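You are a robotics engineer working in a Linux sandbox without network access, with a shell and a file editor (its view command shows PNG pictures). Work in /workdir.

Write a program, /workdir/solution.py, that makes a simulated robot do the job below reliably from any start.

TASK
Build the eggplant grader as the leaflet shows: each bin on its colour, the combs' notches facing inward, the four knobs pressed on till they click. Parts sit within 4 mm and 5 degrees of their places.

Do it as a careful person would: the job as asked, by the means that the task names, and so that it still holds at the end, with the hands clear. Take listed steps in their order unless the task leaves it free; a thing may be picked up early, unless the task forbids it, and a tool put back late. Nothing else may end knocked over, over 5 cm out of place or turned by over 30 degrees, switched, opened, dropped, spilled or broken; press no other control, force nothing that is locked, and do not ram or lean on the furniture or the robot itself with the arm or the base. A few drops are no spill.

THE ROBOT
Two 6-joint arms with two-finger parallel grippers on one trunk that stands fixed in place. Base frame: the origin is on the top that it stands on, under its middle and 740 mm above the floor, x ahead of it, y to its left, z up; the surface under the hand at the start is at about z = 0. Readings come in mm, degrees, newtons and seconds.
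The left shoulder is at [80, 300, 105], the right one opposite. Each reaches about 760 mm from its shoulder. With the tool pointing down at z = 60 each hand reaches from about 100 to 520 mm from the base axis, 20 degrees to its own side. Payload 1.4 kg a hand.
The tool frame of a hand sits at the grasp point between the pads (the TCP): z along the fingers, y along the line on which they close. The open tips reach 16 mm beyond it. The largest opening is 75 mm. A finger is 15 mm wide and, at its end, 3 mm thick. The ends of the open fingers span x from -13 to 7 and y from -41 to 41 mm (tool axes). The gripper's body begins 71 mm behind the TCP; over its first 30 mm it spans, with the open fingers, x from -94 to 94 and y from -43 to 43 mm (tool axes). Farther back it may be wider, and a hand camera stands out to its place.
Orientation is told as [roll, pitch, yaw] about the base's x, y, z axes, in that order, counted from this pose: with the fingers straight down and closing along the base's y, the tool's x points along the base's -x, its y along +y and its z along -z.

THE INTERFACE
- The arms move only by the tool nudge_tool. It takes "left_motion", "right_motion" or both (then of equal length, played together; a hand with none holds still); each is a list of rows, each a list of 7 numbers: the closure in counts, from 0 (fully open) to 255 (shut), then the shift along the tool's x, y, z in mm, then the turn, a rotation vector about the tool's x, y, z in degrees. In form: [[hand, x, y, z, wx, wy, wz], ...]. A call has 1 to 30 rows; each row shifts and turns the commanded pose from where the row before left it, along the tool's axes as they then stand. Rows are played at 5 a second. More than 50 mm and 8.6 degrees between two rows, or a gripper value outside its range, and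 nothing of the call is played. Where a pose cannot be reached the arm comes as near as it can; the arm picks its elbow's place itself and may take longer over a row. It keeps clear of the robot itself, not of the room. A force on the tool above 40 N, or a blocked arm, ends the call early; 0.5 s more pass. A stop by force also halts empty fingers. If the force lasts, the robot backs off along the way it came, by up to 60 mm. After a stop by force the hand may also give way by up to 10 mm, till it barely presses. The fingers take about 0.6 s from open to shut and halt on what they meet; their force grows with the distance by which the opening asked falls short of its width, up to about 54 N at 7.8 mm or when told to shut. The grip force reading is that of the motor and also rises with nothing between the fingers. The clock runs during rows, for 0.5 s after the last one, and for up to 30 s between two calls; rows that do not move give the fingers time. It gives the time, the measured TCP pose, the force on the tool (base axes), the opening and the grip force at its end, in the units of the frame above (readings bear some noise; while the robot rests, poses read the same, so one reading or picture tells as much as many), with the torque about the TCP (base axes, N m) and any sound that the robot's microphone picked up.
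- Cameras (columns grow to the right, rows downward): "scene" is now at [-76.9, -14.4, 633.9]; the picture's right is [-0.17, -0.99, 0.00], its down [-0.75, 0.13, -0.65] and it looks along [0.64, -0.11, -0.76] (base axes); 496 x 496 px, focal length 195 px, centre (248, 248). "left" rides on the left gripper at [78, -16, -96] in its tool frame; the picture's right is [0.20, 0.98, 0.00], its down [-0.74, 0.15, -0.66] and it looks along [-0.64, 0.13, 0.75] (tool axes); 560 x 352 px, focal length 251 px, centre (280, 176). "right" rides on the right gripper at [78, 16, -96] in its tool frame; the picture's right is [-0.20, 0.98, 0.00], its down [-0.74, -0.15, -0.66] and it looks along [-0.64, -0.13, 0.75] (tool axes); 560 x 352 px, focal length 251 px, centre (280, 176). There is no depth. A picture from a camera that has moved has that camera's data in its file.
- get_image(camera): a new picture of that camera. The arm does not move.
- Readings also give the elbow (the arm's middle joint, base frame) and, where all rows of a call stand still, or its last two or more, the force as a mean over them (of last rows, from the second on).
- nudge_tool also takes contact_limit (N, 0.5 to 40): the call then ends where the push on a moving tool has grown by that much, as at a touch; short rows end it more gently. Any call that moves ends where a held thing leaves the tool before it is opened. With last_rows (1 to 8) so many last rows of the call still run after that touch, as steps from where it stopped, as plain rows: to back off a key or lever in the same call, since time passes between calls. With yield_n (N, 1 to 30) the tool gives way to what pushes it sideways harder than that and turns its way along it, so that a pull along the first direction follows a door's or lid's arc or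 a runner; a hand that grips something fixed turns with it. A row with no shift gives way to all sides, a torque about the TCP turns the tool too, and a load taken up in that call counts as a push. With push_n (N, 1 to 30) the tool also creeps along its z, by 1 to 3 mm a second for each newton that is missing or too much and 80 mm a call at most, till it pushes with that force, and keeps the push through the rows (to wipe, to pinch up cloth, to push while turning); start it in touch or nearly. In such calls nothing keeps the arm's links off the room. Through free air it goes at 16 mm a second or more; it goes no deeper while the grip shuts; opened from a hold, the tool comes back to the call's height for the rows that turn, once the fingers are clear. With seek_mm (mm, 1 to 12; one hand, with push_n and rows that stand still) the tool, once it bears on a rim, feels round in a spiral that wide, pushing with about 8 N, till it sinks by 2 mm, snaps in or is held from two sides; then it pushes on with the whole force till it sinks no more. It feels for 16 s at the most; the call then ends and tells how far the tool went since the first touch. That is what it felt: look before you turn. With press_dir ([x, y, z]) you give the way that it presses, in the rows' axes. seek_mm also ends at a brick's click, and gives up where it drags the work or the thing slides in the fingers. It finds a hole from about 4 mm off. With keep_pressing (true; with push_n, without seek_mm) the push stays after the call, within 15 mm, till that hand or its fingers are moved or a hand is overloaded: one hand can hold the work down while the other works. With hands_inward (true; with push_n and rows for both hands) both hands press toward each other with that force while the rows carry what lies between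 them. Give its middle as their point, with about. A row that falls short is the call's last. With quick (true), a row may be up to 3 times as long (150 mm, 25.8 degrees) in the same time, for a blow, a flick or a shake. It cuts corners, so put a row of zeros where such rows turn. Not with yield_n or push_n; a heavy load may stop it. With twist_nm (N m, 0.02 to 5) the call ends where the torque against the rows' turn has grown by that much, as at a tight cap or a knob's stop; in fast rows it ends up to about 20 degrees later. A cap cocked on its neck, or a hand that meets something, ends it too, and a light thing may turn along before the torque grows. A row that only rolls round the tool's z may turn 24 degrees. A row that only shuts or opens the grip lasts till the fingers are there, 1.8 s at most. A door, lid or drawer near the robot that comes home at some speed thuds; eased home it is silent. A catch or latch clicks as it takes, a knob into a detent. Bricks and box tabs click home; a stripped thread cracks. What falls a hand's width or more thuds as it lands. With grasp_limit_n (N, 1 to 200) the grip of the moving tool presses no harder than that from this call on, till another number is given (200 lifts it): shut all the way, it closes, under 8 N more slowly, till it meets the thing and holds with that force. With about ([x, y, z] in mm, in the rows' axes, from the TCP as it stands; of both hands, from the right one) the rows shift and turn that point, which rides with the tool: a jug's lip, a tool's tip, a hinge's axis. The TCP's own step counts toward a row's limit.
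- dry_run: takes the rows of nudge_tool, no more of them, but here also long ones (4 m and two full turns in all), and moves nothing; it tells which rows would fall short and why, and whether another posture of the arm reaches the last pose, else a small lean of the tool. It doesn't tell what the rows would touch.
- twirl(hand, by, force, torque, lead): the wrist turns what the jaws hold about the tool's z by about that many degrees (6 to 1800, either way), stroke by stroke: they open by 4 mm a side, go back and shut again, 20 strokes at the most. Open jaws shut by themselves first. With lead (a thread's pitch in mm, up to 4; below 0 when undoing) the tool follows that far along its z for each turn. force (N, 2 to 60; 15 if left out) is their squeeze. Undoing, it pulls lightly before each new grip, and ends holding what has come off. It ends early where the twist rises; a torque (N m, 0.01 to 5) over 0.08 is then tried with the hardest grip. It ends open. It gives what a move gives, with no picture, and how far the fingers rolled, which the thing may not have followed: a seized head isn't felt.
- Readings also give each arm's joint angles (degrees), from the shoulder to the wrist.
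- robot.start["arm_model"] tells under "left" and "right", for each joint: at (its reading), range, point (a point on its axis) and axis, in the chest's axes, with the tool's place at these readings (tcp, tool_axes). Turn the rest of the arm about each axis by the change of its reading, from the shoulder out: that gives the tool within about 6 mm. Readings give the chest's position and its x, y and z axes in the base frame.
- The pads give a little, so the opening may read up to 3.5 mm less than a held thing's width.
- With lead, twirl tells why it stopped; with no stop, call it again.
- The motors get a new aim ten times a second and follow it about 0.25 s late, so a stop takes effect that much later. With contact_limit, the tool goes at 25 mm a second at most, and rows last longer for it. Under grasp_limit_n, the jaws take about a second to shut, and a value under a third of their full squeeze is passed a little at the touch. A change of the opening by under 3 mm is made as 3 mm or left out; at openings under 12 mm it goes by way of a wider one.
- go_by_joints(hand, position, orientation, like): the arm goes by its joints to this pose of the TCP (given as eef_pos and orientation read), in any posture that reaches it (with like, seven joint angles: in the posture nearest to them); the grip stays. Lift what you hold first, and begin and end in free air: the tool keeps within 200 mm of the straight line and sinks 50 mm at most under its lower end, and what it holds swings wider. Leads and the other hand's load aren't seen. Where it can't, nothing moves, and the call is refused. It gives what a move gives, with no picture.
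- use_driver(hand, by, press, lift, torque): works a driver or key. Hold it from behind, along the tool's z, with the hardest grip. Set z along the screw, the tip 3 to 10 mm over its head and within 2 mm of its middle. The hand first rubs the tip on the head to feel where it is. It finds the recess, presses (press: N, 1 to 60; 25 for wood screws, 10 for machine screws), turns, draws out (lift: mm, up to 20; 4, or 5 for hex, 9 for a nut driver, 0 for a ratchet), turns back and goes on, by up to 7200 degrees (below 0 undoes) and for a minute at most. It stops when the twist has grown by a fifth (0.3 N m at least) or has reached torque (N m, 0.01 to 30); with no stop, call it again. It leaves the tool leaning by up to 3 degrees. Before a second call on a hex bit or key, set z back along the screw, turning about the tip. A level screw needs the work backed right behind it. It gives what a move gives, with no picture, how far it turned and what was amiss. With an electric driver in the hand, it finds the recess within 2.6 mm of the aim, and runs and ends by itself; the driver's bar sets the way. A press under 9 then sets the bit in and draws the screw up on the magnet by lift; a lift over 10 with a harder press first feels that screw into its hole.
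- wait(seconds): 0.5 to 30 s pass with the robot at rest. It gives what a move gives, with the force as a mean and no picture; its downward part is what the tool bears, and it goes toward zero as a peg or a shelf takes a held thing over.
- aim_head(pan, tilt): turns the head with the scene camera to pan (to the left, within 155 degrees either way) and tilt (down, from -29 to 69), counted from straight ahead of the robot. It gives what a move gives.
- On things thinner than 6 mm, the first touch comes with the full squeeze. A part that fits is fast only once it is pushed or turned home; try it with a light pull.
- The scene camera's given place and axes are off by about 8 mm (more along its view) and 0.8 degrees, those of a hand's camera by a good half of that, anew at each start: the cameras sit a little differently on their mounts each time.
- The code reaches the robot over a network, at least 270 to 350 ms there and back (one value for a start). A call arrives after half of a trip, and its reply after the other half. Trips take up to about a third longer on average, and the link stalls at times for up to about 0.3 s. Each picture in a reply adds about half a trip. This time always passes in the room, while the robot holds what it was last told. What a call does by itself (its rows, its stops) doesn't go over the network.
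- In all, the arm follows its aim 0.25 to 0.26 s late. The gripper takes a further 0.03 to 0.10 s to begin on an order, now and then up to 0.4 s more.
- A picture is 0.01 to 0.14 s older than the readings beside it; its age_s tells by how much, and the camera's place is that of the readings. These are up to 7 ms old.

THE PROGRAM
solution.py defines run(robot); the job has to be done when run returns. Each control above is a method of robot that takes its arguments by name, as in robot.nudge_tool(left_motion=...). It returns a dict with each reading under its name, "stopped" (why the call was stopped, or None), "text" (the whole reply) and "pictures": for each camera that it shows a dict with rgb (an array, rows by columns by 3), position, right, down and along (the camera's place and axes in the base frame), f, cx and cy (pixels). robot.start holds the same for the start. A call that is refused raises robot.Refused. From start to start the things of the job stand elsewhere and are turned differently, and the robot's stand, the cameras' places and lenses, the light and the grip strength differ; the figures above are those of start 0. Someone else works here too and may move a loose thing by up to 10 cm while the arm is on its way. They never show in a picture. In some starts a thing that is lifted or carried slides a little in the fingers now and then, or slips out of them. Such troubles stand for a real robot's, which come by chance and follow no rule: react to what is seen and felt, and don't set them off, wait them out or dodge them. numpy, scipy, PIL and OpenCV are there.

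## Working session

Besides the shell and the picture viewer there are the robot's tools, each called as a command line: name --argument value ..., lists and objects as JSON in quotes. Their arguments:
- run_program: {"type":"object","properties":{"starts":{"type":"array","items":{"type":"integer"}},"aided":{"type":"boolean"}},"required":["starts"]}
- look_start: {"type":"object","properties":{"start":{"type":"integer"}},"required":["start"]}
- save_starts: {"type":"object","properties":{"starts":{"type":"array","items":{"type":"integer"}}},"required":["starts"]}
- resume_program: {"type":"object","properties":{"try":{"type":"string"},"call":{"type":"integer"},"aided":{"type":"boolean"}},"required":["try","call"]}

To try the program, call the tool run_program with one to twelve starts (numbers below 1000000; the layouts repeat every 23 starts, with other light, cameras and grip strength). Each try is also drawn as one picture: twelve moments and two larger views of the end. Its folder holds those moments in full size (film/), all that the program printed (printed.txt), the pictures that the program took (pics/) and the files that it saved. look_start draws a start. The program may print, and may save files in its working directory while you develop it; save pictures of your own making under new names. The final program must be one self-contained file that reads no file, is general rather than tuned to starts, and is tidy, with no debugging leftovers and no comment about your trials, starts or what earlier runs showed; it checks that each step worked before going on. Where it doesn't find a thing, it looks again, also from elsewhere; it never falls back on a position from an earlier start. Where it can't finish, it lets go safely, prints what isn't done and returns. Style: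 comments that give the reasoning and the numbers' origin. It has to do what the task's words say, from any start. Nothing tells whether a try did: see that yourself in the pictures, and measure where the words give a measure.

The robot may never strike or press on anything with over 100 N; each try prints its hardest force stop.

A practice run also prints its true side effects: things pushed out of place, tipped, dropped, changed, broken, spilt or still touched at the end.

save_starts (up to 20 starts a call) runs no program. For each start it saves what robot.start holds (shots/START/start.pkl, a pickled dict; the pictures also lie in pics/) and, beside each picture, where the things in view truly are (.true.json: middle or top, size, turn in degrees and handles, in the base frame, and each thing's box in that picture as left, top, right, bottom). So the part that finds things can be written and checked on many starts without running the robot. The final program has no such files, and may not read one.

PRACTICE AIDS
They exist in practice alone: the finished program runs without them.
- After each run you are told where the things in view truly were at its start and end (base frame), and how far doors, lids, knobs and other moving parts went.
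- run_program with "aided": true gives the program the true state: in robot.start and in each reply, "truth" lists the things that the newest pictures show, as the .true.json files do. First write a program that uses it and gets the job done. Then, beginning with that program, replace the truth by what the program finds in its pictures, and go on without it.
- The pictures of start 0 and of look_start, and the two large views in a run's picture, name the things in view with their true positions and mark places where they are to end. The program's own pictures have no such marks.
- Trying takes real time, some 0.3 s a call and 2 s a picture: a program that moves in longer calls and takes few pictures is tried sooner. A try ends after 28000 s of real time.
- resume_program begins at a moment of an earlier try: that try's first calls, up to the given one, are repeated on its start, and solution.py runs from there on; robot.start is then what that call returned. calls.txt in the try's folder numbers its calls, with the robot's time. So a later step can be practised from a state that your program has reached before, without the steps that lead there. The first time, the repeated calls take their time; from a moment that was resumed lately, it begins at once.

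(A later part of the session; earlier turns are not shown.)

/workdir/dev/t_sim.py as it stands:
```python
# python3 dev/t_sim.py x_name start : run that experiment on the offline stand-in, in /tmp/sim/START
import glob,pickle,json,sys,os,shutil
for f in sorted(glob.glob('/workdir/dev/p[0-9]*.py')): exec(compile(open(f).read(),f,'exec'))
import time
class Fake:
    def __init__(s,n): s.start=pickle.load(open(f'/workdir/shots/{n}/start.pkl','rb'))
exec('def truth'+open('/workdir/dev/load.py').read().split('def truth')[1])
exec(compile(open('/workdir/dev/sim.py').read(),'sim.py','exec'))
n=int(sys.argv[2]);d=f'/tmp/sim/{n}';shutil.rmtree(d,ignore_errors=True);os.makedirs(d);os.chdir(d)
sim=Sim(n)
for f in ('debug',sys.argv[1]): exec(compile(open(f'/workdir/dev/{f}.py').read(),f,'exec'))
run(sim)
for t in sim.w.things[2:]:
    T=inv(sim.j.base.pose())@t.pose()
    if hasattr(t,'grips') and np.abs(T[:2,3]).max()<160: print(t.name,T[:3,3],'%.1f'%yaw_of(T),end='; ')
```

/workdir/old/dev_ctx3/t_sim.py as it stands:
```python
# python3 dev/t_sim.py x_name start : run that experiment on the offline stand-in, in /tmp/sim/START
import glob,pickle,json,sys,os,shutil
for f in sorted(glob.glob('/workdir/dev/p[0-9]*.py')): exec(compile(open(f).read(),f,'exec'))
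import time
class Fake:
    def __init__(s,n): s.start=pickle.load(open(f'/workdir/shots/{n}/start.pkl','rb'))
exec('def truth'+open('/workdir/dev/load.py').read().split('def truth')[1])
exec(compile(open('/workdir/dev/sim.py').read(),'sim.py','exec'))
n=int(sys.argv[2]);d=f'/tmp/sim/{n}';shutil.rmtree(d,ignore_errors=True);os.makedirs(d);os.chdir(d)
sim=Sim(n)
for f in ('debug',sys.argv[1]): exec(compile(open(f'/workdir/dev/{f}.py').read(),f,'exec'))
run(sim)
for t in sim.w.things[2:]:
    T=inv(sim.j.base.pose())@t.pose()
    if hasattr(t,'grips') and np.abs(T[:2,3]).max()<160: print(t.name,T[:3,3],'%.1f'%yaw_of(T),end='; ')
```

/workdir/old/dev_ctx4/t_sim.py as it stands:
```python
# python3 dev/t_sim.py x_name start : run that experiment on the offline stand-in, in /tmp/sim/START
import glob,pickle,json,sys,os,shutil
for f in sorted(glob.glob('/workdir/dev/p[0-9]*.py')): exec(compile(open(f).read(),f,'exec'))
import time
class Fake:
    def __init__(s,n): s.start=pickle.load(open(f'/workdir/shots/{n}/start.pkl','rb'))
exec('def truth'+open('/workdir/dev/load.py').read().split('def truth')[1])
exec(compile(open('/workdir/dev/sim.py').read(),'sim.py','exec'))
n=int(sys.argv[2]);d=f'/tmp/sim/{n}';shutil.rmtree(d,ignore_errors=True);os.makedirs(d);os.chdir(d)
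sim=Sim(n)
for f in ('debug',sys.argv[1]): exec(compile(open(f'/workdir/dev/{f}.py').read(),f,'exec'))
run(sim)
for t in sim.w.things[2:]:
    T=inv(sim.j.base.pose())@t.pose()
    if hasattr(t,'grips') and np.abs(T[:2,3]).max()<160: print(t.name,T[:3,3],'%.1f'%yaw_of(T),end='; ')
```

```bash
cd /workdir; (timeout 560 python3 dev/t_sim.py x_all 0; grep -c . /tmp/sim/0/log.txt; grep -E "INSTALL|move|SITS|MISHAP|ENDS" /tmp/sim/0/log.txt | cut -c1-170 | tail -70)
```

```text
install(parts.pop(rows[k]), seats.pop(columns[k]))
    ~~~~~~~~~~~~~~~~~~~^^^^^^^^^^^^^^^^^^^^^^^^^^^^^^^^^^^^^^^^^^^
  File "x_all", line 10, in skip
    sim=Sim(n)
    
  File "debug", line 51, in g
  File "debug", line 51, in g
  File "/workdir/dev/p85_fitter.py", line 18, in install
    if not self.pick(part, move):
           ~~~~~~~~~^^^^^^^^^^^^
  File "/workdir/dev/p85_fitter.py", line 49, in pick
    raise Mishap(f"the fingers missed the {part.name}")
Mishap: the fingers missed the rod

calls 475 pics 163 130s
yellow bin [-92.   2.  11.] 179.9; orange bin [-30.5   0.5  11.6] -0.0; red bin [30.4  0.3 10.9] 179.9; blue bin [90.7 -0.8 11. ] 179.9; green comb [-139.7   -0.3   10.7] 0.0; white comb [138.9  -1.6  10.9] 179.6; rod [-0.8 20.  95.6] 92.1; rod [ -0.2 -61.5  95.5] 83.1; knob [ 18. 149.   0.] 155.0; 475
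[117 p37 28s] INSTALL yellow bin [ 222.3 -438.     0.1] -> [341.6 -23.6  12. ]
[117 p37 29s]  move right cost 0.1 direct lean 8 grasp [-26.4   0.   30. ] lean 7
[140 p46 35s]    ENDS IN 1 [-0.4  2.4 -0.5 -0.5  2.2  7.9]
[143 p47 36s]    ENDS IN 2 [-0.2 -5.   0.5 -0.2 -5.  -0.8]
[149 p49 37s]  SITS yellow bin True [-0.3  1.2 -0.2  0.2  1.2 -0.2]
[149 p49 37s] INSTALL orange bin [ 314.5 -339.1   -0. ] -> [341.8 -84.8  12. ]
[149 p49 38s]  move right cost 0.0 direct lean 8 grasp [-26.4   0.   30. ] lean 8
[177 p59 44s]    ENDS IN 1 [-0.6  2.7 -1.1 -0.6  2.5  7.2]
[180 p60 45s]    ENDS IN 2 [-0.4 -4.5 -0.  -0.4 -4.5 -0.5]
[186 p62 46s]  SITS orange bin True [-0.1 -0.1 -0.1 -0.2 -0.1 -0.1]
[186 p62 46s] INSTALL red bin [ 373.6 -556.    -0. ] -> [ 341.8 -145.3   12. ]
[186 p62 46s]  move right cost 2.1 direct lean 15 grasp [ 0.  73.8 30. ] lean 15
[211 p71 52s]    ENDS IN 1 [ 0.   3.3 -0.4  0.3  3.1  7.8]
[214 p72 53s]    ENDS IN 2 [ 0.3 -4.3 -0.2  0.2 -4.3 -0.1]
[220 p74 55s]  SITS red bin True [ 0.   0.2 -0.5  0.6  0.2 -0.7]
[220 p74 55s] INSTALL blue bin [ 536.3 -527.    -0. ] -> [ 341.7 -206.6   12. ]
[220 p74 55s]  move right cost 2.1 direct lean 15 grasp [ 0.  73.8 30. ] lean 15
[245 p83 61s]    ENDS IN 1 [-0.4  2.4 -0.8 -0.6  2.2  6.9]
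[248 p84 61s]    ENDS IN 2 [-0.5 -4.6  0.8 -0.4 -4.6  0.2]
[254 p86 62s]  SITS blue bin True [ 0.4  0.9 -0.7  0.7  0.9 -0.3]
[254 p86 62s] INSTALL green comb [296.3 176.7   8. ] -> [342.3  24.2  12.1]
[254 p86 62s]  move left cost 0.3 direct lean 22 grasp [ 0.   0.  84.2] lean 22
[278 p95 71s]    ENDS IN 1 [-0.3  2.5 14.  -0.1  2.3 22.9]
[281 p96 71s]    ENDS IN 2 [ 0.1 -4.3  5.7  0.  -4.5 14.3]
[287 p98 73s]  SITS green comb True [ 0.6  0.5 -0.8  0.3  0.5 -0.6]
[287 p98 73s] INSTALL white comb [304.1 123.6   8.1] -> [ 342.  -254.1   12. ]
[287 p98 73s]  move right cost 0.6 direct lean 30 grasp [ 0.  10.  59.6] lean 30
[312 p107 81s]    ENDS IN 1 [ 0.1  2.4 14.3  0.1  2.2 23.2]
[315 p108 81s]    ENDS IN 2 [ 0.7 -3.5  4.9  0.4 -3.7 13.6]
[321 p110 83s]  SITS white comb True [-1.  -1.3 -0.2  0.3 -1.3 -0.8]
[321 p110 85s] INSTALL rod [555.6 234.2  18.2] -> [ 280.5 -114.3   96.9]
[321 p110 85s]  move left cost 0.8 direct lean 18 grasp [0. 0. 0.] lean 22
[349 p120 92s]    ENDS IN 1 [-0.1  4.2  6.4 -0.   3.3 15.3]
[352 p121 93s]    ENDS IN 2 [-0.3 -4.1 -0.  -0.5 -4.8  7.6]
[358 p123 94s]  SITS rod False [-0.  -8.3  0.8  0.5 -8.  -2.1]
[358 p123 95s]  move right cost 0.1 direct lean 19 grasp [0. 0. 0.] lean 20
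[383 p132 103s]    ENDS IN 1 [-0.3  4.3  7.1  0.1  3.5 15.3]
[386 p133 104s]    ENDS IN 2 [-0.1 -3.8 -0.4 -0.4 -4.5  6.9]
[392 p135 105s]  SITS rod True [ 0.1 -1.5 -1.   0.1 -1.4 -1.7]
[392 p135 106s] INSTALL rod [524.8 236.4  18.2] -> [ 361.9 -114.7   96.6]
[392 p135 106s]  move left cost 0.6 direct lean 31 grasp [0. 0. 0.] lean 27
[422 p146 116s]    ENDS IN 1 [ 0.8  5.8  7.8 -2.   6.3 15.1]
[425 p147 117s]    ENDS IN 2 [ 0.9  0.8 -1.3  1.8  1.4  6.4]
[431 p149 119s]  SITS rod False [-3.7 -2.7 -2.9 -4.3 -2.8 -3.9]
[431 p149 119s]  move right cost 0.1 direct lean 11 grasp [0. 0. 0.] lean 11
[455 p158 127s]    ENDS IN 1 [-1.1  9.3  7.7  0.7  8.4 16.2]
[458 p159 127s]    ENDS IN 2 [-0.4 -4.  -0.4 -0.2 -4.6  6. ]
[464 p161 129s]  SITS rod True [ 0.9  0.4 -1.4 -0.7  0.3 -0.2]
[464 p161 129s] INSTALL rod [624.9 230.1  10.2] -> [ 321.7 -114.8   96.6]
[464 p161 130s]  move left cost 4.3 direct lean 17 grasp [ 0. 30.  0.] lean 40
[475 p163 130s] MISHAP the fingers missed the rod
```

run_program --starts '[0]'

```text
start 0: the program ran to its end; ended at 534 s after 285 calls; force stops 0; side effects: gr bin yellow is still touched; picture: runs/014_start0/film.png
truly, at the start (base frame, mm): grader base middle [340.0, -113.0, 16.0], turned -90.0 degrees; size bin middle [221.0, -436.0, 20.0], turned 83.0 degrees; size bin middle [313.0, -337.0, 20.0], turned -99.0 degrees; size bin middle [372.0, -554.0, 20.0], turned -86.0 degrees; size bin middle [535.0, -525.0, 20.0], turned 28.0 degrees; tall comb middle [294.0, 179.0, 72.0], turned -82.0 degrees; keeper bar middle [291.0, 252.0, 7.0], turned -93.0 degrees; short comb middle [302.0, 125.0, 60.0], turned -82.0 degrees; keeper bar middle [228.0, 321.0, 7.0], turned 79.0 degrees; grading rod middle [522.0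, 238.0, 18.0], turned 176.0 degrees; grading rod middle [553.0, 236.0, 18.0], turned 176.0 degrees; grading rod middle [584.0, 234.0, 18.0], turned 176.0 degrees; grading rod middle [615.0, 232.0, 18.0], turned 176.0 degrees; push knob middle [490.0, -319.0, 9.0], turned 126.0 degrees; push knob middle [240.0, -563.0, 9.0], turned 131.0 degrees; push knob middle [489.0, -131.0, 9.0], turned 65.0 degrees
truly, at the end (base frame, mm): grader base middle [340.0, -113.0, 16.0], turned -90.0 degrees; size bin middle [341.0, -26.0, 38.0], turned 91.0 degrees; size bin middle [313.0, -337.0, 20.0], turned -99.0 degrees; size bin middle [535.0, -525.0, 20.0], turned 28.0 degrees; tall comb middle [294.0, 179.0, 72.0], turned -82.0 degrees; keeper bar middle [291.0, 252.0, 7.0], turned -93.0 degrees; short comb middle [302.0, 125.0, 60.0], turned -82.0 degrees; keeper bar middle [228.0, 321.0, 7.0], turned 79.0 degrees; grading rod middle [522.0, 238.0, 18.0], turned 176.0 degrees; grading rod middle [553.0, 236.0, 18.0], turned 176.0 degrees; grading rod middle [584.0, 234.0, 18.0], turned 176.0 degrees; grading rod middle [615.0, 232.0, 18.0], turned 176.0 degrees; push knob middle [490.0, -319.0, 9.0], turned 126.0 degrees; push knob middle [240.0, -563.0, 9.0], turned 131.0 degrees; push knob middle [489.0, -131.0, 9.0], turned 65.0 degrees; push knob middle [497.0, -242.0, 9.0], turned -43.0 degrees
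 f(self, *a, **k)
  File "solution.py", line 2436, in g
    r = f(self, *a, **k)
  File "solution.py", line 2146, in install
    self.put(part, move.arm, move.seat)
    ~~~~~~~~^^^^^^^^^^^^^^^^^^^^^^^^^^^
  File "solution.py", line 2229, in put
    self._insert(part, arm, seat, eyes[0])
    ~~~~~~~~~~~~^^^^^^^^^^^^^^^^^^^^^^^^^^
  File "solution.py", line 2261, in _insert
    raise Mishap(f"the {part.name} does not go into its place")
<run_path>.Mishap: the yellow bin does not go into its place

calls 285 pics 64 443s
```

```bash
cd /workdir; sed -n '/INSTALL/,$p' runs/014_start0/log.txt | cut -c1-170 | head -120; cat dev/see.py; ls runs/014_start0/*.pkl
```

```text
[62 p20 112s] INSTALL yellow bin [ 219.2 -441.4   -0. ] -> [335.1 -24.1  12. ]
[62 p20 112s]  move right cost 0.1 direct lean 8 grasp [-26.4   0.   30. ] lean 7
[63 p20 113s]   route right 1 [ 211.6 -460.8   81.5]
[65 p21 116s]   look right leaflet base yellowb orangeb redbin knob knob 
[66 p21 117s]     go right True err [ 0.9  0.4  0.5  0.3  0.1 -0. ] F [0.5 0.1 1. ] w 24.4
[67 p22 117s]   look right leaflet base yellowb orangeb redbin knob knob 
[68 p22 118s]     go right True err [ 1.2  0.1 -0.6 -0.1 -0.1  0. ] F [ 0.2 -0.3  0.9] w 24.4
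[69 p22 119s]     go right True err [ 0.4 -0.1 -0.6 -0.2 -0.2  0. ] F [-0.3 -0.5  0.9] w 24.4
[70 p22 120s]   held width 2.2 [-0.2 -0.7 -0.4  0.2  0.  -0.2]
[71 p22 122s]     go right True err [ 0.4 -0.  -1.1  0.1  0.  -0.1] F [-0.2  0.1 -0.9] w 2.2
[72 p23 123s]   look right leaflet base yellowb orangeb redbin knob knob 
[72 p23 123s]   route right 2 [336.6 -45.1  87.9]
[74 p24 128s]   look right leaflet base yellowb bluebin combhol whiteco rod rod rod rod knob knob knob 
[75 p24 130s]   route left 1 [279.8  46.5 142.8]
[77 p25 135s]   look left leaflet base yellowb combhol greenco whiteco rod rod rod rod 
[78 p25 137s]     go right True err [-0.4 -1.8 -1.6 -0.3  0.5 -0. ] F [ 0.5  0.7 -0.3] w 2.2
[79 p26 138s]   look right leaflet base yellowb combhol whiteco rod rod rod rod knob knob 
[80 p27 140s]   look left leaflet base yellowb combhol greenco whiteco rod rod rod rod 
[81 p27 141s]     go right True err [-0.3 -0.5 -0.5 -0.2  0.   0.1] F [0.6 1.2 0.3] w 2.2
[82 p27 142s]     go right True err [ 0.4 -0.9  0.  -0.   0.1 -0.4] F [-1.7 -0.3 -2.2] w 2.2
[83 p27 143s]     go right True err [-0.1 -0.1 -0.1  0.1 -0.  -0.1] F [-0.8  1.   0. ] w 2.2
[84 p28 144s]   look left leaflet base yellowb combhol greenco whiteco rod rod rod rod 
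[85 p28 146s]     go right True err [-1.  -0.8  0.4 -0.1  0.   0.3] F [-2.4 -2.6 -2.3] w 2.2
[86 p28 147s]     go right True err [ 0.9  0.2  0.7  0.1 -0.3 -0.1] F [0.  0.4 0.2] w 2.2
[87 p28 148s]     go right True err [-0.8 -0.6 -0.4 -0.3  0.2  0.1] F [-0.6 -0.5 -1.1] w 2.2
[88 p28 149s]     go right True err [-0.3 -0.5  0.  -0.2  0.1 -0. ] F [0.3 0.3 0.1] w 2.2
[89 p28 150s]     go right True err [ 0.   0.2 -0.1 -0.1  0.   0. ] F [ 0.5 -0.9  0. ] w 2.2
[90 p29 151s]   look left leaflet base yellowb combhol greenco whiteco rod rod rod rod 
[90 p29 151s]    hover 0 aim [0.  2.5 6. ] is [-0.4  2.3  6.2 -0.5  2.1 15.3]
[91 p29 153s]     go right True err [-0.4 -0.2  2.5  0.2 -0.1 -0. ] F [0.5 0.  0.4] w 2.2
[92 p30 154s]   look left leaflet base yellowb combhol greenco whiteco rod rod rod rod 
[92 p30 154s]    ENDS IN 0 [-0.6  1.5  2.2 -0.4  1.2 11.5]
[93 p30 156s]     go right True err [-0.4 -1.5 -1.5 -0.1  0.1 -0.3] F [-0.3 -1.1 -0.8] w 2.2
[94 p30 157s]     go right True err [-1.   0.6  0.2  0.1 -0.   0.3] F [-0.6 -1.2 -1.4] w 2.2
[95 p30 158s]     go right True err [ 0.7 -1.2  0.3 -0.1 -0.2 -0.1] F [-0.5 -0.9 -0.9] w 2.2
[96 p30 159s]     go right True err [-0.   0.9  0.7  0.2  0.1  0. ] F [-1.3 -0.2 -2. ] w 2.2
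[97 p30 160s]     go right True err [ 0.4  0.1 -0.8  0.  -0.2 -0.1] F [0.8 1.3 0.7] w 2.2
[98 p31 161s]   look left leaflet base yellowb combhol greenco whiteco rod rod rod rod 
[99 p31 163s]     go right True err [-1.1 -0.9 -1.7 -0.2  0.4 -0. ] F [ 0.7  0.5 -0.4] w 2.2
[100 p31 164s]     go right True err [ 1.8  1.4  2.3  0.3 -0.3 -0.1] F [-0.5 -0.3 -0.8] w 2.2
[101 p31 165s]     go right True err [-0.  -0.2  0.3 -0.1 -0.  -0. ] F [ 0.2  0.  -0.6] w 2.2
[102 p32 166s]   look left leaflet base yellowb combhol greenco whiteco rod rod rod rod 
[102 p32 166s]    hover 0 aim [0.5 2.5 6. ] is [ 0.8  2.8  6.5  1.1  2.5 15.2]
[103 p32 168s]     go right True err [-0.2 -0.   3.1  0.1  0.   0. ] F [0.1 0.2 0.5] w 2.2
[104 p33 168s]   look left leaflet base yellowb combhol greenco whiteco rod rod rod rod 
[104 p33 168s]    ENDS IN 0 [ 0.3  1.7  3.2  0.2  1.5 10.9]
[105 p33 170s]     go right True err [-1.2 -0.5 -1.7 -0.3  0.2  0.1] F [-0.2 -0.2 -0.8] w 2.2
[106 p33 171s]     go right True err [ 1.5  1.   1.2  0.3 -0.3 -0. ] F [-0.6  0.8 -0.2] w 2.2
[107 p33 172s]     go right True err [-0.6 -0.5  0.7 -0.1  0.3 -0. ] F [ 0.7  0.2 -0.6] w 2.2
[108 p33 173s]     go right True err [-0.4 -0.4 -0.1 -0.1 -0.1  0.1] F [ 1.5  1.1 -0.4] w 2.2
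[109 p33 174s]     go right True err [ 0.1 -0.9 -0.2 -0.1 -0.  -0. ] F [ 0.4 -0.6 -1.3] w 2.2
[110 p33 176s]     go right True err [-0.2  0.   0.  -0.  -0.   0.1] F [-0.9 -0.8 -1. ] w 2.2
[111 p34 176s]   look left leaflet base yellowb combhol greenco whiteco rod rod rod rod 
[111 p34 176s]    hover 0 aim [0.8 2.8 6. ] is [ 0.7  3.   6.1  0.6  2.8 14.9]
[112 p34 178s]     go right True err [-0.1  1.2  3.   0.2  0.1  0. ] F [0.7 2.3 1.6] w 2.2
[113 p35 179s]   look left leaflet base yellowb combhol greenco whiteco rod rod rod rod 
[113 p35 179s]    ENDS IN 0 [-1.   1.9  3.2 -1.2  1.7 10.7]
[114 p35 181s]     go right True err [-1.1 -0.5 -2.5 -0.3  0.5 -0. ] F [-0.2  0.3 -0.9] w 2.2
[115 p35 183s]     go right True err [ 1.4  0.8  1.8  0.1 -0.2  0. ] F [ 1.2 -0.3 -0.2] w 2.2
[116 p35 184s]     go right True err [ 0.5  0.1  0.4  0.2 -0.   0. ] F [ 1.3  0.6 -0.2] w 2.2
[117 p36 185s]   look left leaflet base yellowb combhol greenco whiteco rod rod rod rod 
[118 p36 186s]     go right True err [ 0.5 -0.2  0.1 -0.2 -0.1  0.1] F [ 0.3  1.  -0.5] w 2.2
[119 p37 187s]   look left leaflet base yellowb combhol greenco whiteco rod rod rod rod 
[119 p37 187s]    hover 0 aim [1.  2.8 6. ] is [ 1.3  3.3  6.1  1.1  3.1 15. ]
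[120 p37 189s]     go right True err [-0.   0.3  3.6  0.4 -0.  -0. ] F [-1.1  0.   2.1] w 2.2
[121 p38 190s]   look left leaflet base yellowb combhol greenco whiteco rod rod rod rod 
[121 p38 190s]    ENDS IN 0 [ 0.   2.2  3.5 -0.1  2.  11.5]
[122 p38 192s]     go right True err [-0.5  0.3 -1.   0.2  0.1  0. ] F [ 0.8  0.4 -0.8] w 2.2
[123 p38 193s]     go right True err [-0.2  0.2 -0.7  0.1 -0.   0. ] F [-0.1 -0.1 -1.2] w 2.2
[124 p39 194s]   look left leaflet base yellowb combhol greenco whiteco rod rod rod rod 
[124 p39 194s]    hover 0 aim [1.5 2.8 6. ] is [ 1.2  2.5  5.3  1.2  2.3 14. ]
[125 p39 196s]     go right True err [-0.4 -0.   3.5  0.5  0.  -0. ] F [-0.1  0.2  1. ] w 2.2
[126 p40 197s]   look left leaflet base yellowb combhol greenco whiteco rod rod rod rod 
[126 p40 197s]    ENDS IN 0 [ 1.   2.3  3.4  1.2  2.1 11.2]
[127 p40 199s]     go right True err [-0.1  0.3  0.1  0.1  0.2 -0.1] F [ 0.9  0.7 -0.2] w 2.2
[128 p40 200s]     go right True err [ 0.3  0.5  0.1  0.   0.1 -0. ] F [-0.2  0.6  0.3] w 2.2
[129 p40 201s]     go right True err [ 0.4  0.4  0.7  0.   0.  -0. ] F [ 1.3  1.1 -0.1] w 2.2
[130 p40 202s]     go right True err [ 0.4  0.4  0.5  0.  -0.1 -0. ] F [ 1.   0.7 -0.7] w 2.2
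[131 p40 203s]     go right True err [ 0.4  0.4  0.2  0.3 -0.2 -0.1] F [-0.1  1.4 -0.2] w 2.2
[132 p40 204s]     go right True err [ 0.6  0.   0.4  0.3 -0.1  0. ] F [-1.  -0.6 -0.9] w 2.2
[133 p41 205s]   look left leaflet base yellowb combhol greenco whiteco rod rod rod rod 
[133 p41 205s]    hover 0 aim [2.  2.8 6. ] is [ 1.7  3.7  6.2  1.9  3.4 15.8]
[134 p41 207s]     go right True err [-0.   0.3  3.9  0.4 -0.4 -0. ] F [ 0.1 -0.5  1. ] w 2.2
[135 p42 208s]   look left leaflet base yellowb combhol greenco whiteco rod rod rod rod 
[135 p42 208s]    ENDS IN 0 [ 1.3  3.2  3.3  1.5  2.9 12.6]
[136 p42 210s]     go right True err [-1.4 -1.8 -0.4 -0.7  0.3 -0. ] F [-0.5 -1.1 -0.9] w 2.2
[137 p42 211s]     go right True err [-1.  -1.3 -1.1 -0.3  0.  -0. ] F [1.1 0.2 0. ] w 2.2
[138 p42 212s]     go right True err [ 0.8 -0.8  0.2 -0.1 -0.1 -0.1] F [-2.4 -2.5 -2.1] w 2.2
[139 p42 213s]     go right True err [ 0.2  0.2  0.7 -0.1 -0.2 -0. ] F [-0.4 -0.2  0.2] w 2.2
[140 p43 214s]   look left leaflet base yellowb combhol greenco whiteco rod rod rod rod 
[140 p43 214s]    hover 0 aim [-2.   2.8  6. ] is [-1.7  3.3  6.8 -1.3  3.1 15. ]
[141 p43 215s]     go right True err [-0.4  0.6  3.8  0.3 -0.1  0.3] F [0.5 0.7 1.7] w 2.2
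[142 p44 216s]   look left leaflet base yellowb combhol greenco whiteco rod rod rod rod 
[142 p44 216s]    ENDS IN 0 [-4.5  0.7 10.8 -5.9  0.7 10.5]
[143 p44 218s]     go right True err [-1.6  0.3  4.1  0.6  0.5 -0. ] F [0.3 0.4 2.1] w 2.2
[144 p44 220s]     go right True err [-1.9  0.6  3.8  0.7  0.4  0.1] F [ 0.5 -0.8  2.5] w 2.2
[145 p44 221s]     go right True err [-1.8  0.7  3.6  0.6  0.3  0.2] F [ 0.1 -1.8  3.1] w 2.2
[146 p44 222s]     go right True err [-1.5  0.9  3.5  0.7  0.3  0.1] F [ 1.3 -0.8  5.6] w 2.2
[147 p44 224s]     go right True err [-1.4  0.9  3.3  0.6  0.3  0.2] F [-0.7 -0.8  5.8] w 2.2
[148 p44 225s]     go right True err [-1.3  1.   3.2  0.7  0.2  0.2] F [1.3 0.2 6.9] w 2.2
[149 p44 227s]     go right True err [-1.2  1.1  3.   0.7  0.2  0.2] F [-0.2 -0.8  5.7] w 2.2
[150 p44 228s]     go right True err [-0.9  1.5  2.9  0.5  0.3  0.2] F [ 0.  -1.4  8.5] w 2.2
[151 p44 229s]     go right True err [-0.8  1.4  2.6  0.5  0.2  0.2] F [-0.4 -0.9  7.9] w 2.2
[152 p44 231s]     go right True err [ 0.1  1.2  1.5  0.5 -0.   0.2] F [-0.8 -1.   8.7] w 2.2
[153 p44 232s]     go right True err [-0.3  1.1  1.3  0.4  0.1  0. ] F [ 0.5 -1.   8.2] w 2.2
[154 p44 234s]     go right True err [-0.2  1.1  1.1  0.4 -0.   0. ] F [ 0.4 -1.   8.6] w 2.2
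[155 p44 235s]     go right True err [ 0.1  0.8  0.9  0.4 -0.  -0.1] F [-0.6 -1.   8.3] w 2.2
[156 p44 236s]     go right True err [-0.1  1.1  1.   0.3 -0.  -0. ] F [-0.5 -1.1  7.8] w 2.2
[157 p44 238s]     go right True err [ 0.2  1.   0.7  0.3 -0.  -0. ] F [ 0.6 -0.6  9. ] w 2.2
[158 p44 239s]     go right True err [ 0.1  1.   0.7  0.4 -0.1  0. ] F [0.8 0.5 8.4] w 2.2
[159 p44 241s]     go right True err [ 0.1  1.1  0.6  0.4 -0.1  0. ] F [-0.6 -0.5  7.9] w 2.2
[160 p44 242s]     go right True err [ 0.5  0.8  0.5  0.1  0.1 -0.2] F [-0.2 -1.1  6. ] w 2.2
[161 p44 244s]     go right True err [ 0.3  0.9  0.9  0.3 -0.2 -0.1] F [1.2 0.7 7.5] w 2.2
[162 p44 245s]     go right True err [ 0.4  0.9  0.5  0.2 -0.  -0.1] F [-1.2 -0.8  8.2] w 2.2
[163 p44 246s]     go right True err [ 0.4  0.7  0.7  0.4 -0.4  0. ] F [-0.8 -0.1  8.8] w 2.2
[164 p44 248s]     go right True err [ 0.9  0.9  0.4 -0.   0.1 -0.1] F [-1.  -2.   7.5] w 2.2
[165 p44 249s]     go right True err [ 0.6  1.1  0.8  0.4 -0.3  0.1] F [0.1 0.9 7.2] w 2.2
[166 p44 250s]     go right True err [ 1.   0.6  0.4 -0.1  0.1 -0.3] F [-0.1 -0.9  8.6] w 2.2
[166 p44 250s]    hover 0 aim [-2.   2.8  6. ] is [-2.9  3.8  6.4 -2.1  3.6 15.3]
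[167 p44 252s]     go right True err [ 2.3  1.4  2.   0.7 -0.6  0.2] F [-1.2 -0.8 10.8] w 2.2
# see.py run scale n[b][r][@x0,y0,x1,y1] ...   b: belief before the picture, r: raw
exec(open('/workdir/dev/load.py').read())
out=[];sc=float(sys.argv[2])
for a in sys.argv[3:]:
    a,_,crop=a.partition('@');j,eye=snap(sys.argv[1],int(a.strip('br')),'b' not in a)
    im=cv2.resize(eye.picture.rgb[...,::-1].astype(np.uint8),None,fx=sc,fy=sc,interpolation=cv2.INTER_CUBIC) if 'r' in a else overlay(j.world,eye,sc)
    if crop: c=(np.array(crop.split(','),float)*sc).astype(int);im=im[c[1]:c[3],c[0]:c[2]].copy()
    cv2.putText(im,a+eye.name,(3,14),0,.5,(0,255,255));out.append(im)
cv2.imwrite('/workdir/v/a.png',hcat(out,max(1,1900//out[0].shape[1])))
runs/014_start0/after_062.pkl
runs/014_start0/start.pkl
```

```bash
cd /workdir; ls shots/0/pics; python3 -c "
import json
t=json.load(open('shots/0/pics/000_scene.true.json'))
for e in (t if isinstance(t,list) else t.get('things',t))[:3]: print(e)
"; ls start0/pics; grep -E "ENDS" runs/014_start0/log.txt; python3 dev/see.py 014_start0 3 33@130,20,440,230 33r@130,20,440,230 43r@130,20,440,230 44r@130,20,440,230
```

```text
000_left.json
000_left.png
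000_left.true.json
000_right.json
000_right.png
000_right.true.json
000_scene.json
000_scene.png
000_scene.true.json
{'name': 'grader base', 'centre': [340.0, -113.0, 16.0], 'size': [326.0, 228.0, 32.0], 'yaw': -90.0, 'tilt': 0, 'foot_top_z': [0.0, 32.0], 'box': [213, 237, 307, 300]}
{'name': 'size bin', 'centre': [221.0, -436.0, 20.0], 'size': [56.0, 151.0, 40.0], 'yaw': 83.0, 'tilt': 0, 'foot_top_z': [0.0, 40.0], 'box': [359, 279, 369, 300]}
{'name': 'size bin', 'centre': [313.0, -337.0, 20.0], 'size': [56.0, 151.0, 40.0], 'yaw': -99.0, 'tilt': 0, 'foot_top_z': [0.0, 40.0], 'box': [303, 244, 328, 281]}
000_left.json
000_left.png
000_right.json
000_right.png
000_scene.json
000_scene.png
[92 p30 154s]    ENDS IN 0 [-0.6  1.5  2.2 -0.4  1.2 11.5]
[104 p33 168s]    ENDS IN 0 [ 0.3  1.7  3.2  0.2  1.5 10.9]
[113 p35 179s]    ENDS IN 0 [-1.   1.9  3.2 -1.2  1.7 10.7]
[121 p38 190s]    ENDS IN 0 [ 0.   2.2  3.5 -0.1  2.  11.5]
[126 p40 197s]    ENDS IN 0 [ 1.   2.3  3.4  1.2  2.1 11.2]
[135 p42 208s]    ENDS IN 0 [ 1.3  3.2  3.3  1.5  2.9 12.6]
[142 p44 216s]    ENDS IN 0 [-4.5  0.7 10.8 -5.9  0.7 10.5]
[168 p45 253s]    ENDS IN 0 [-5.2  1.2 10.1 -6.5  1.1  6. ]
[194 p48 290s]    ENDS IN 0 [-4.   0.8  9.1 -4.8  0.6  2.7]
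[211 p51 315s]    ENDS IN 0 [-5.1  3.1  3.1 -4.8  2.9  9.5]
[237 p52 346s]    ENDS IN 0 [ 1.   1.9  4.7 -0.6  1.8 10.3]
[246 p54 361s]    ENDS IN 0 [ 1.6  3.5  4.7 -0.4  3.4 10.5]
[251 p56 372s]    ENDS IN 0 [-2.8  3.4  4.1 -3.4  3.2 12.6]
[255 p58 380s]    ENDS IN 0 [-2.3  4.5  4.  -3.6  4.3 12.7]
[260 p60 392s]    ENDS IN 0 [-1.6  2.9  4.1 -2.4  2.6 12.4]
[285 p64 443s]    ENDS IN 0 [ 1.9  3.   4.4  0.8  2.7 13.1]Traceback (most recent call last):
  File "/workdir/dev/see.py", line 5, in <module>
    a,_,crop=a.partition('@');j,eye=snap(sys.argv[1],int(a.strip('br')),'b' not in a)
                                    ~~~~^^^^^^^^^^^^^^^^^^^^^^^^^^^^^^^^^^^^^^^^^^^^^
  File "<string>", line 17, in snap
  File "<string>", line 13, in run_dir
IndexError: list index out of range
```

View /workdir/v/a.png

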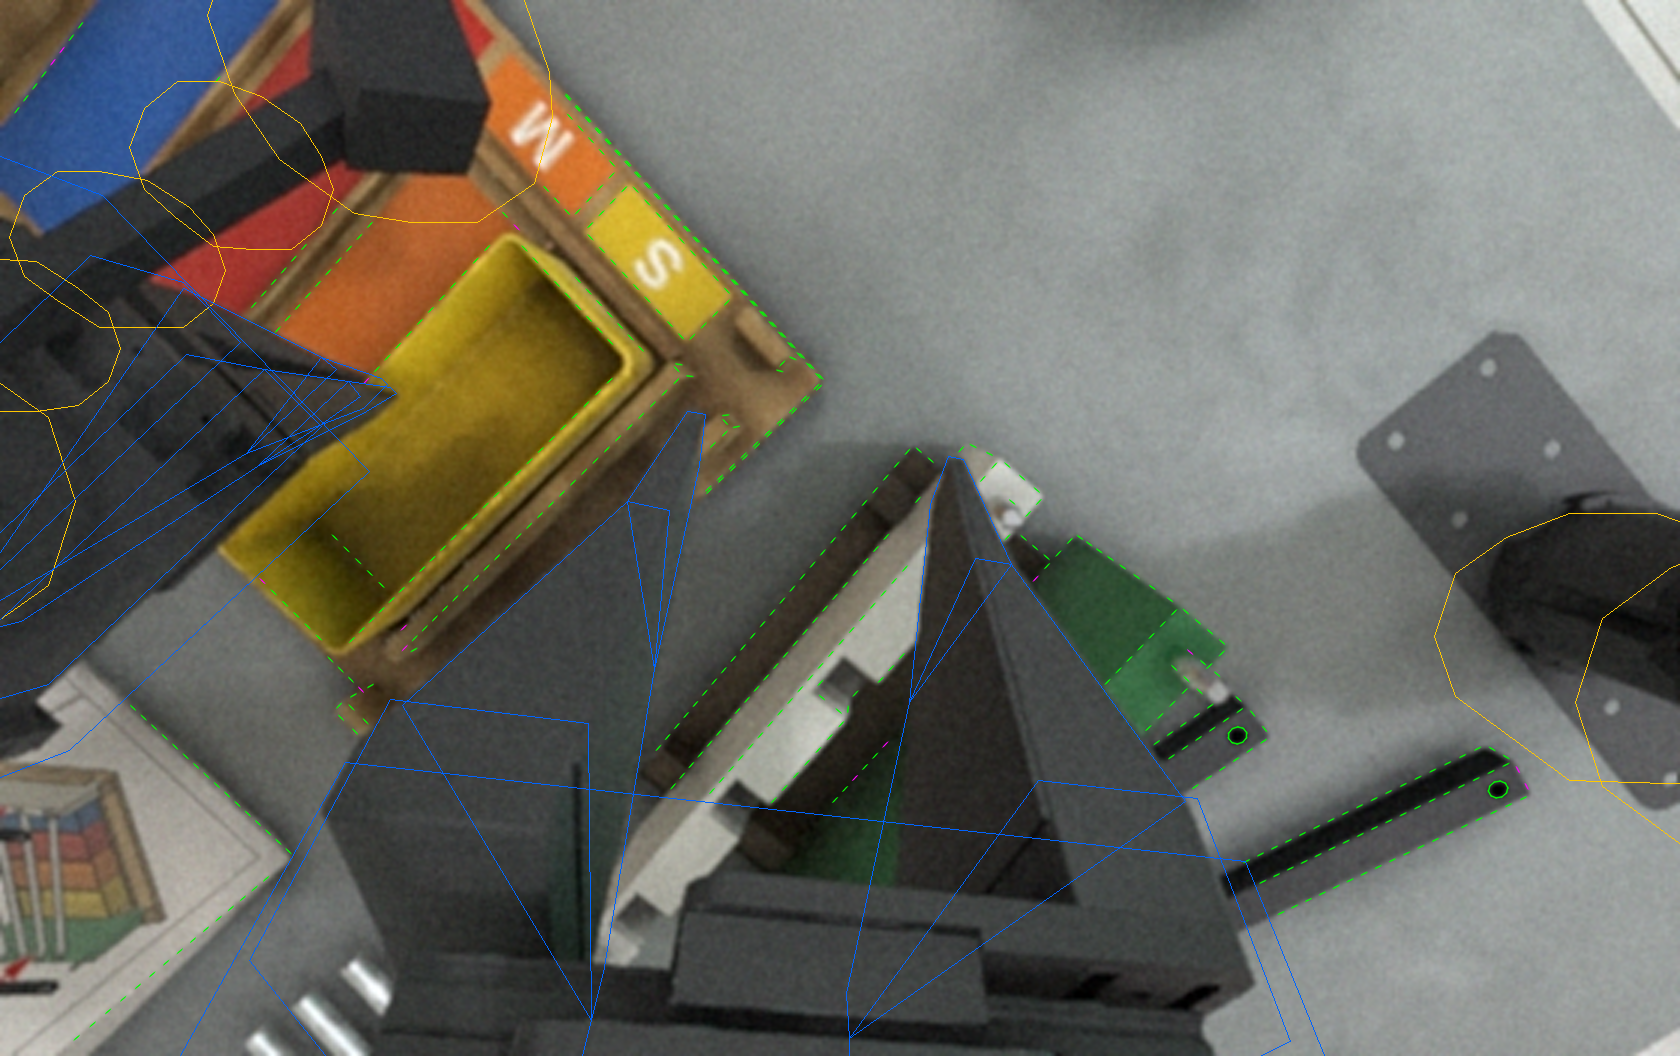

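```bash
cd /workdir; cat dev/load.py dev/draw.py; python3 dev/see.py 14 3 33@130,10,440,190 33r@130,10,440,190 43r@130,10,440,190 44r@130,10,440,190
```

```text
import glob,pickle,json,sys,time
for f in sorted(glob.glob('/workdir/dev/p[0-9]*.py')): exec(compile(open(f).read(),f,'exec'))
OFFLINE=True;exec(open('/workdir/dev/debug.py').read())
np.set_printoptions(precision=2,suppress=True,linewidth=190)
class Fake:
    class Refused(Exception): pass
    def __init__(s,n): s.start=pickle.load(open(f'/workdir/shots/{n}/start.pkl','rb'))
def truth(n):
    out={}
    for c in ('scene','left','right'):
        for t in json.load(open(f'/workdir/shots/{n}/pics/000_{c}.true.json'))['things']: out[t['name'],tuple(t['centre'])]=t
    return list(out.values())
def run_dir(r): return glob.glob('/workdir/runs/%03d_start%s'%(int(str(r).split('_')[0]),str(r).split('_')[1] if '_' in str(r) else '*'))[0] if not str(r).startswith('/') else r
_J={}
def snap(r,n,after=True):
    """job, eye as they were at picture n of run r"""
    d=run_dir(r);s=pickle.load(open(d+'/snap/%03d.pkl'%n,'rb'))
    if 'j' not in _J: _J['j']=Job(Fake(0))
    j=_J['j'];w=j.world
    f=d+'/snap/%03d_after.pkl'%n
    st=pickle.load(open(f,'rb')) if after and os.path.exists(f) else s['state']
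    eye=w.head if s['eye']=='scene' else w.arms[HANDS.index(s['eye'])];eye.picture=Picture(s['pic']);set_state(w,st)
    return j,eye
def hcat(ims,cols=99):
    h=max(i.shape[0] for i in ims);w=max(i.shape[1] for i in ims);cols=min(cols,len(ims))
    M=np.zeros(((len(ims)+cols-1)//cols*h,cols*w,3),np.uint8)
    for k,i in enumerate(ims): M[k//cols*h:k//cols*h+i.shape[0],k%cols*w:k%cols*w+i.shape[1]]=i
    return M
def overlay(world,eye,scale=2,balls=False):
    picture=eye.picture;known=world.known();C=eye.camera()
    im=cv2.resize(picture.rgb[...,::-1].astype(np.uint8),None,fx=scale,fy=scale,interpolation=cv2.INTER_CUBIC)
    want=[i for i,t in enumerate(known) if t.shape.edges or t.shape.rims]
    if not want: return im
    m=Matches(picture,list(zip(world._shapes(),inv(C)@world._poses())),want,world._blinds(eye));m.search(4)
    aim,sure=m.assign(np.zeros(len(m.pixels)),np.ones(len(m.pixels)))
    for p,a,w in zip(m.pixels,m.across,sure):
        t=np.array([a[1],-a[0]])*1.1
        ends=[tuple(np.round(((p+k*t+0.5)*scale-0.5)*16).astype(int)) for k in (-1,1)]
        cv2.line(im,*ends,(0,255,0) if w>0.5 else (255,0,255),1,cv2.LINE_AA,4)
    if balls:
        for b in world._blinds(eye):
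            if b[2]>b[3]: cv2.polylines(im,[picture.silhouette(b[:3]+b[3]*BALL_CORNERS)*scale],True,(0,200,255))
    return im
```

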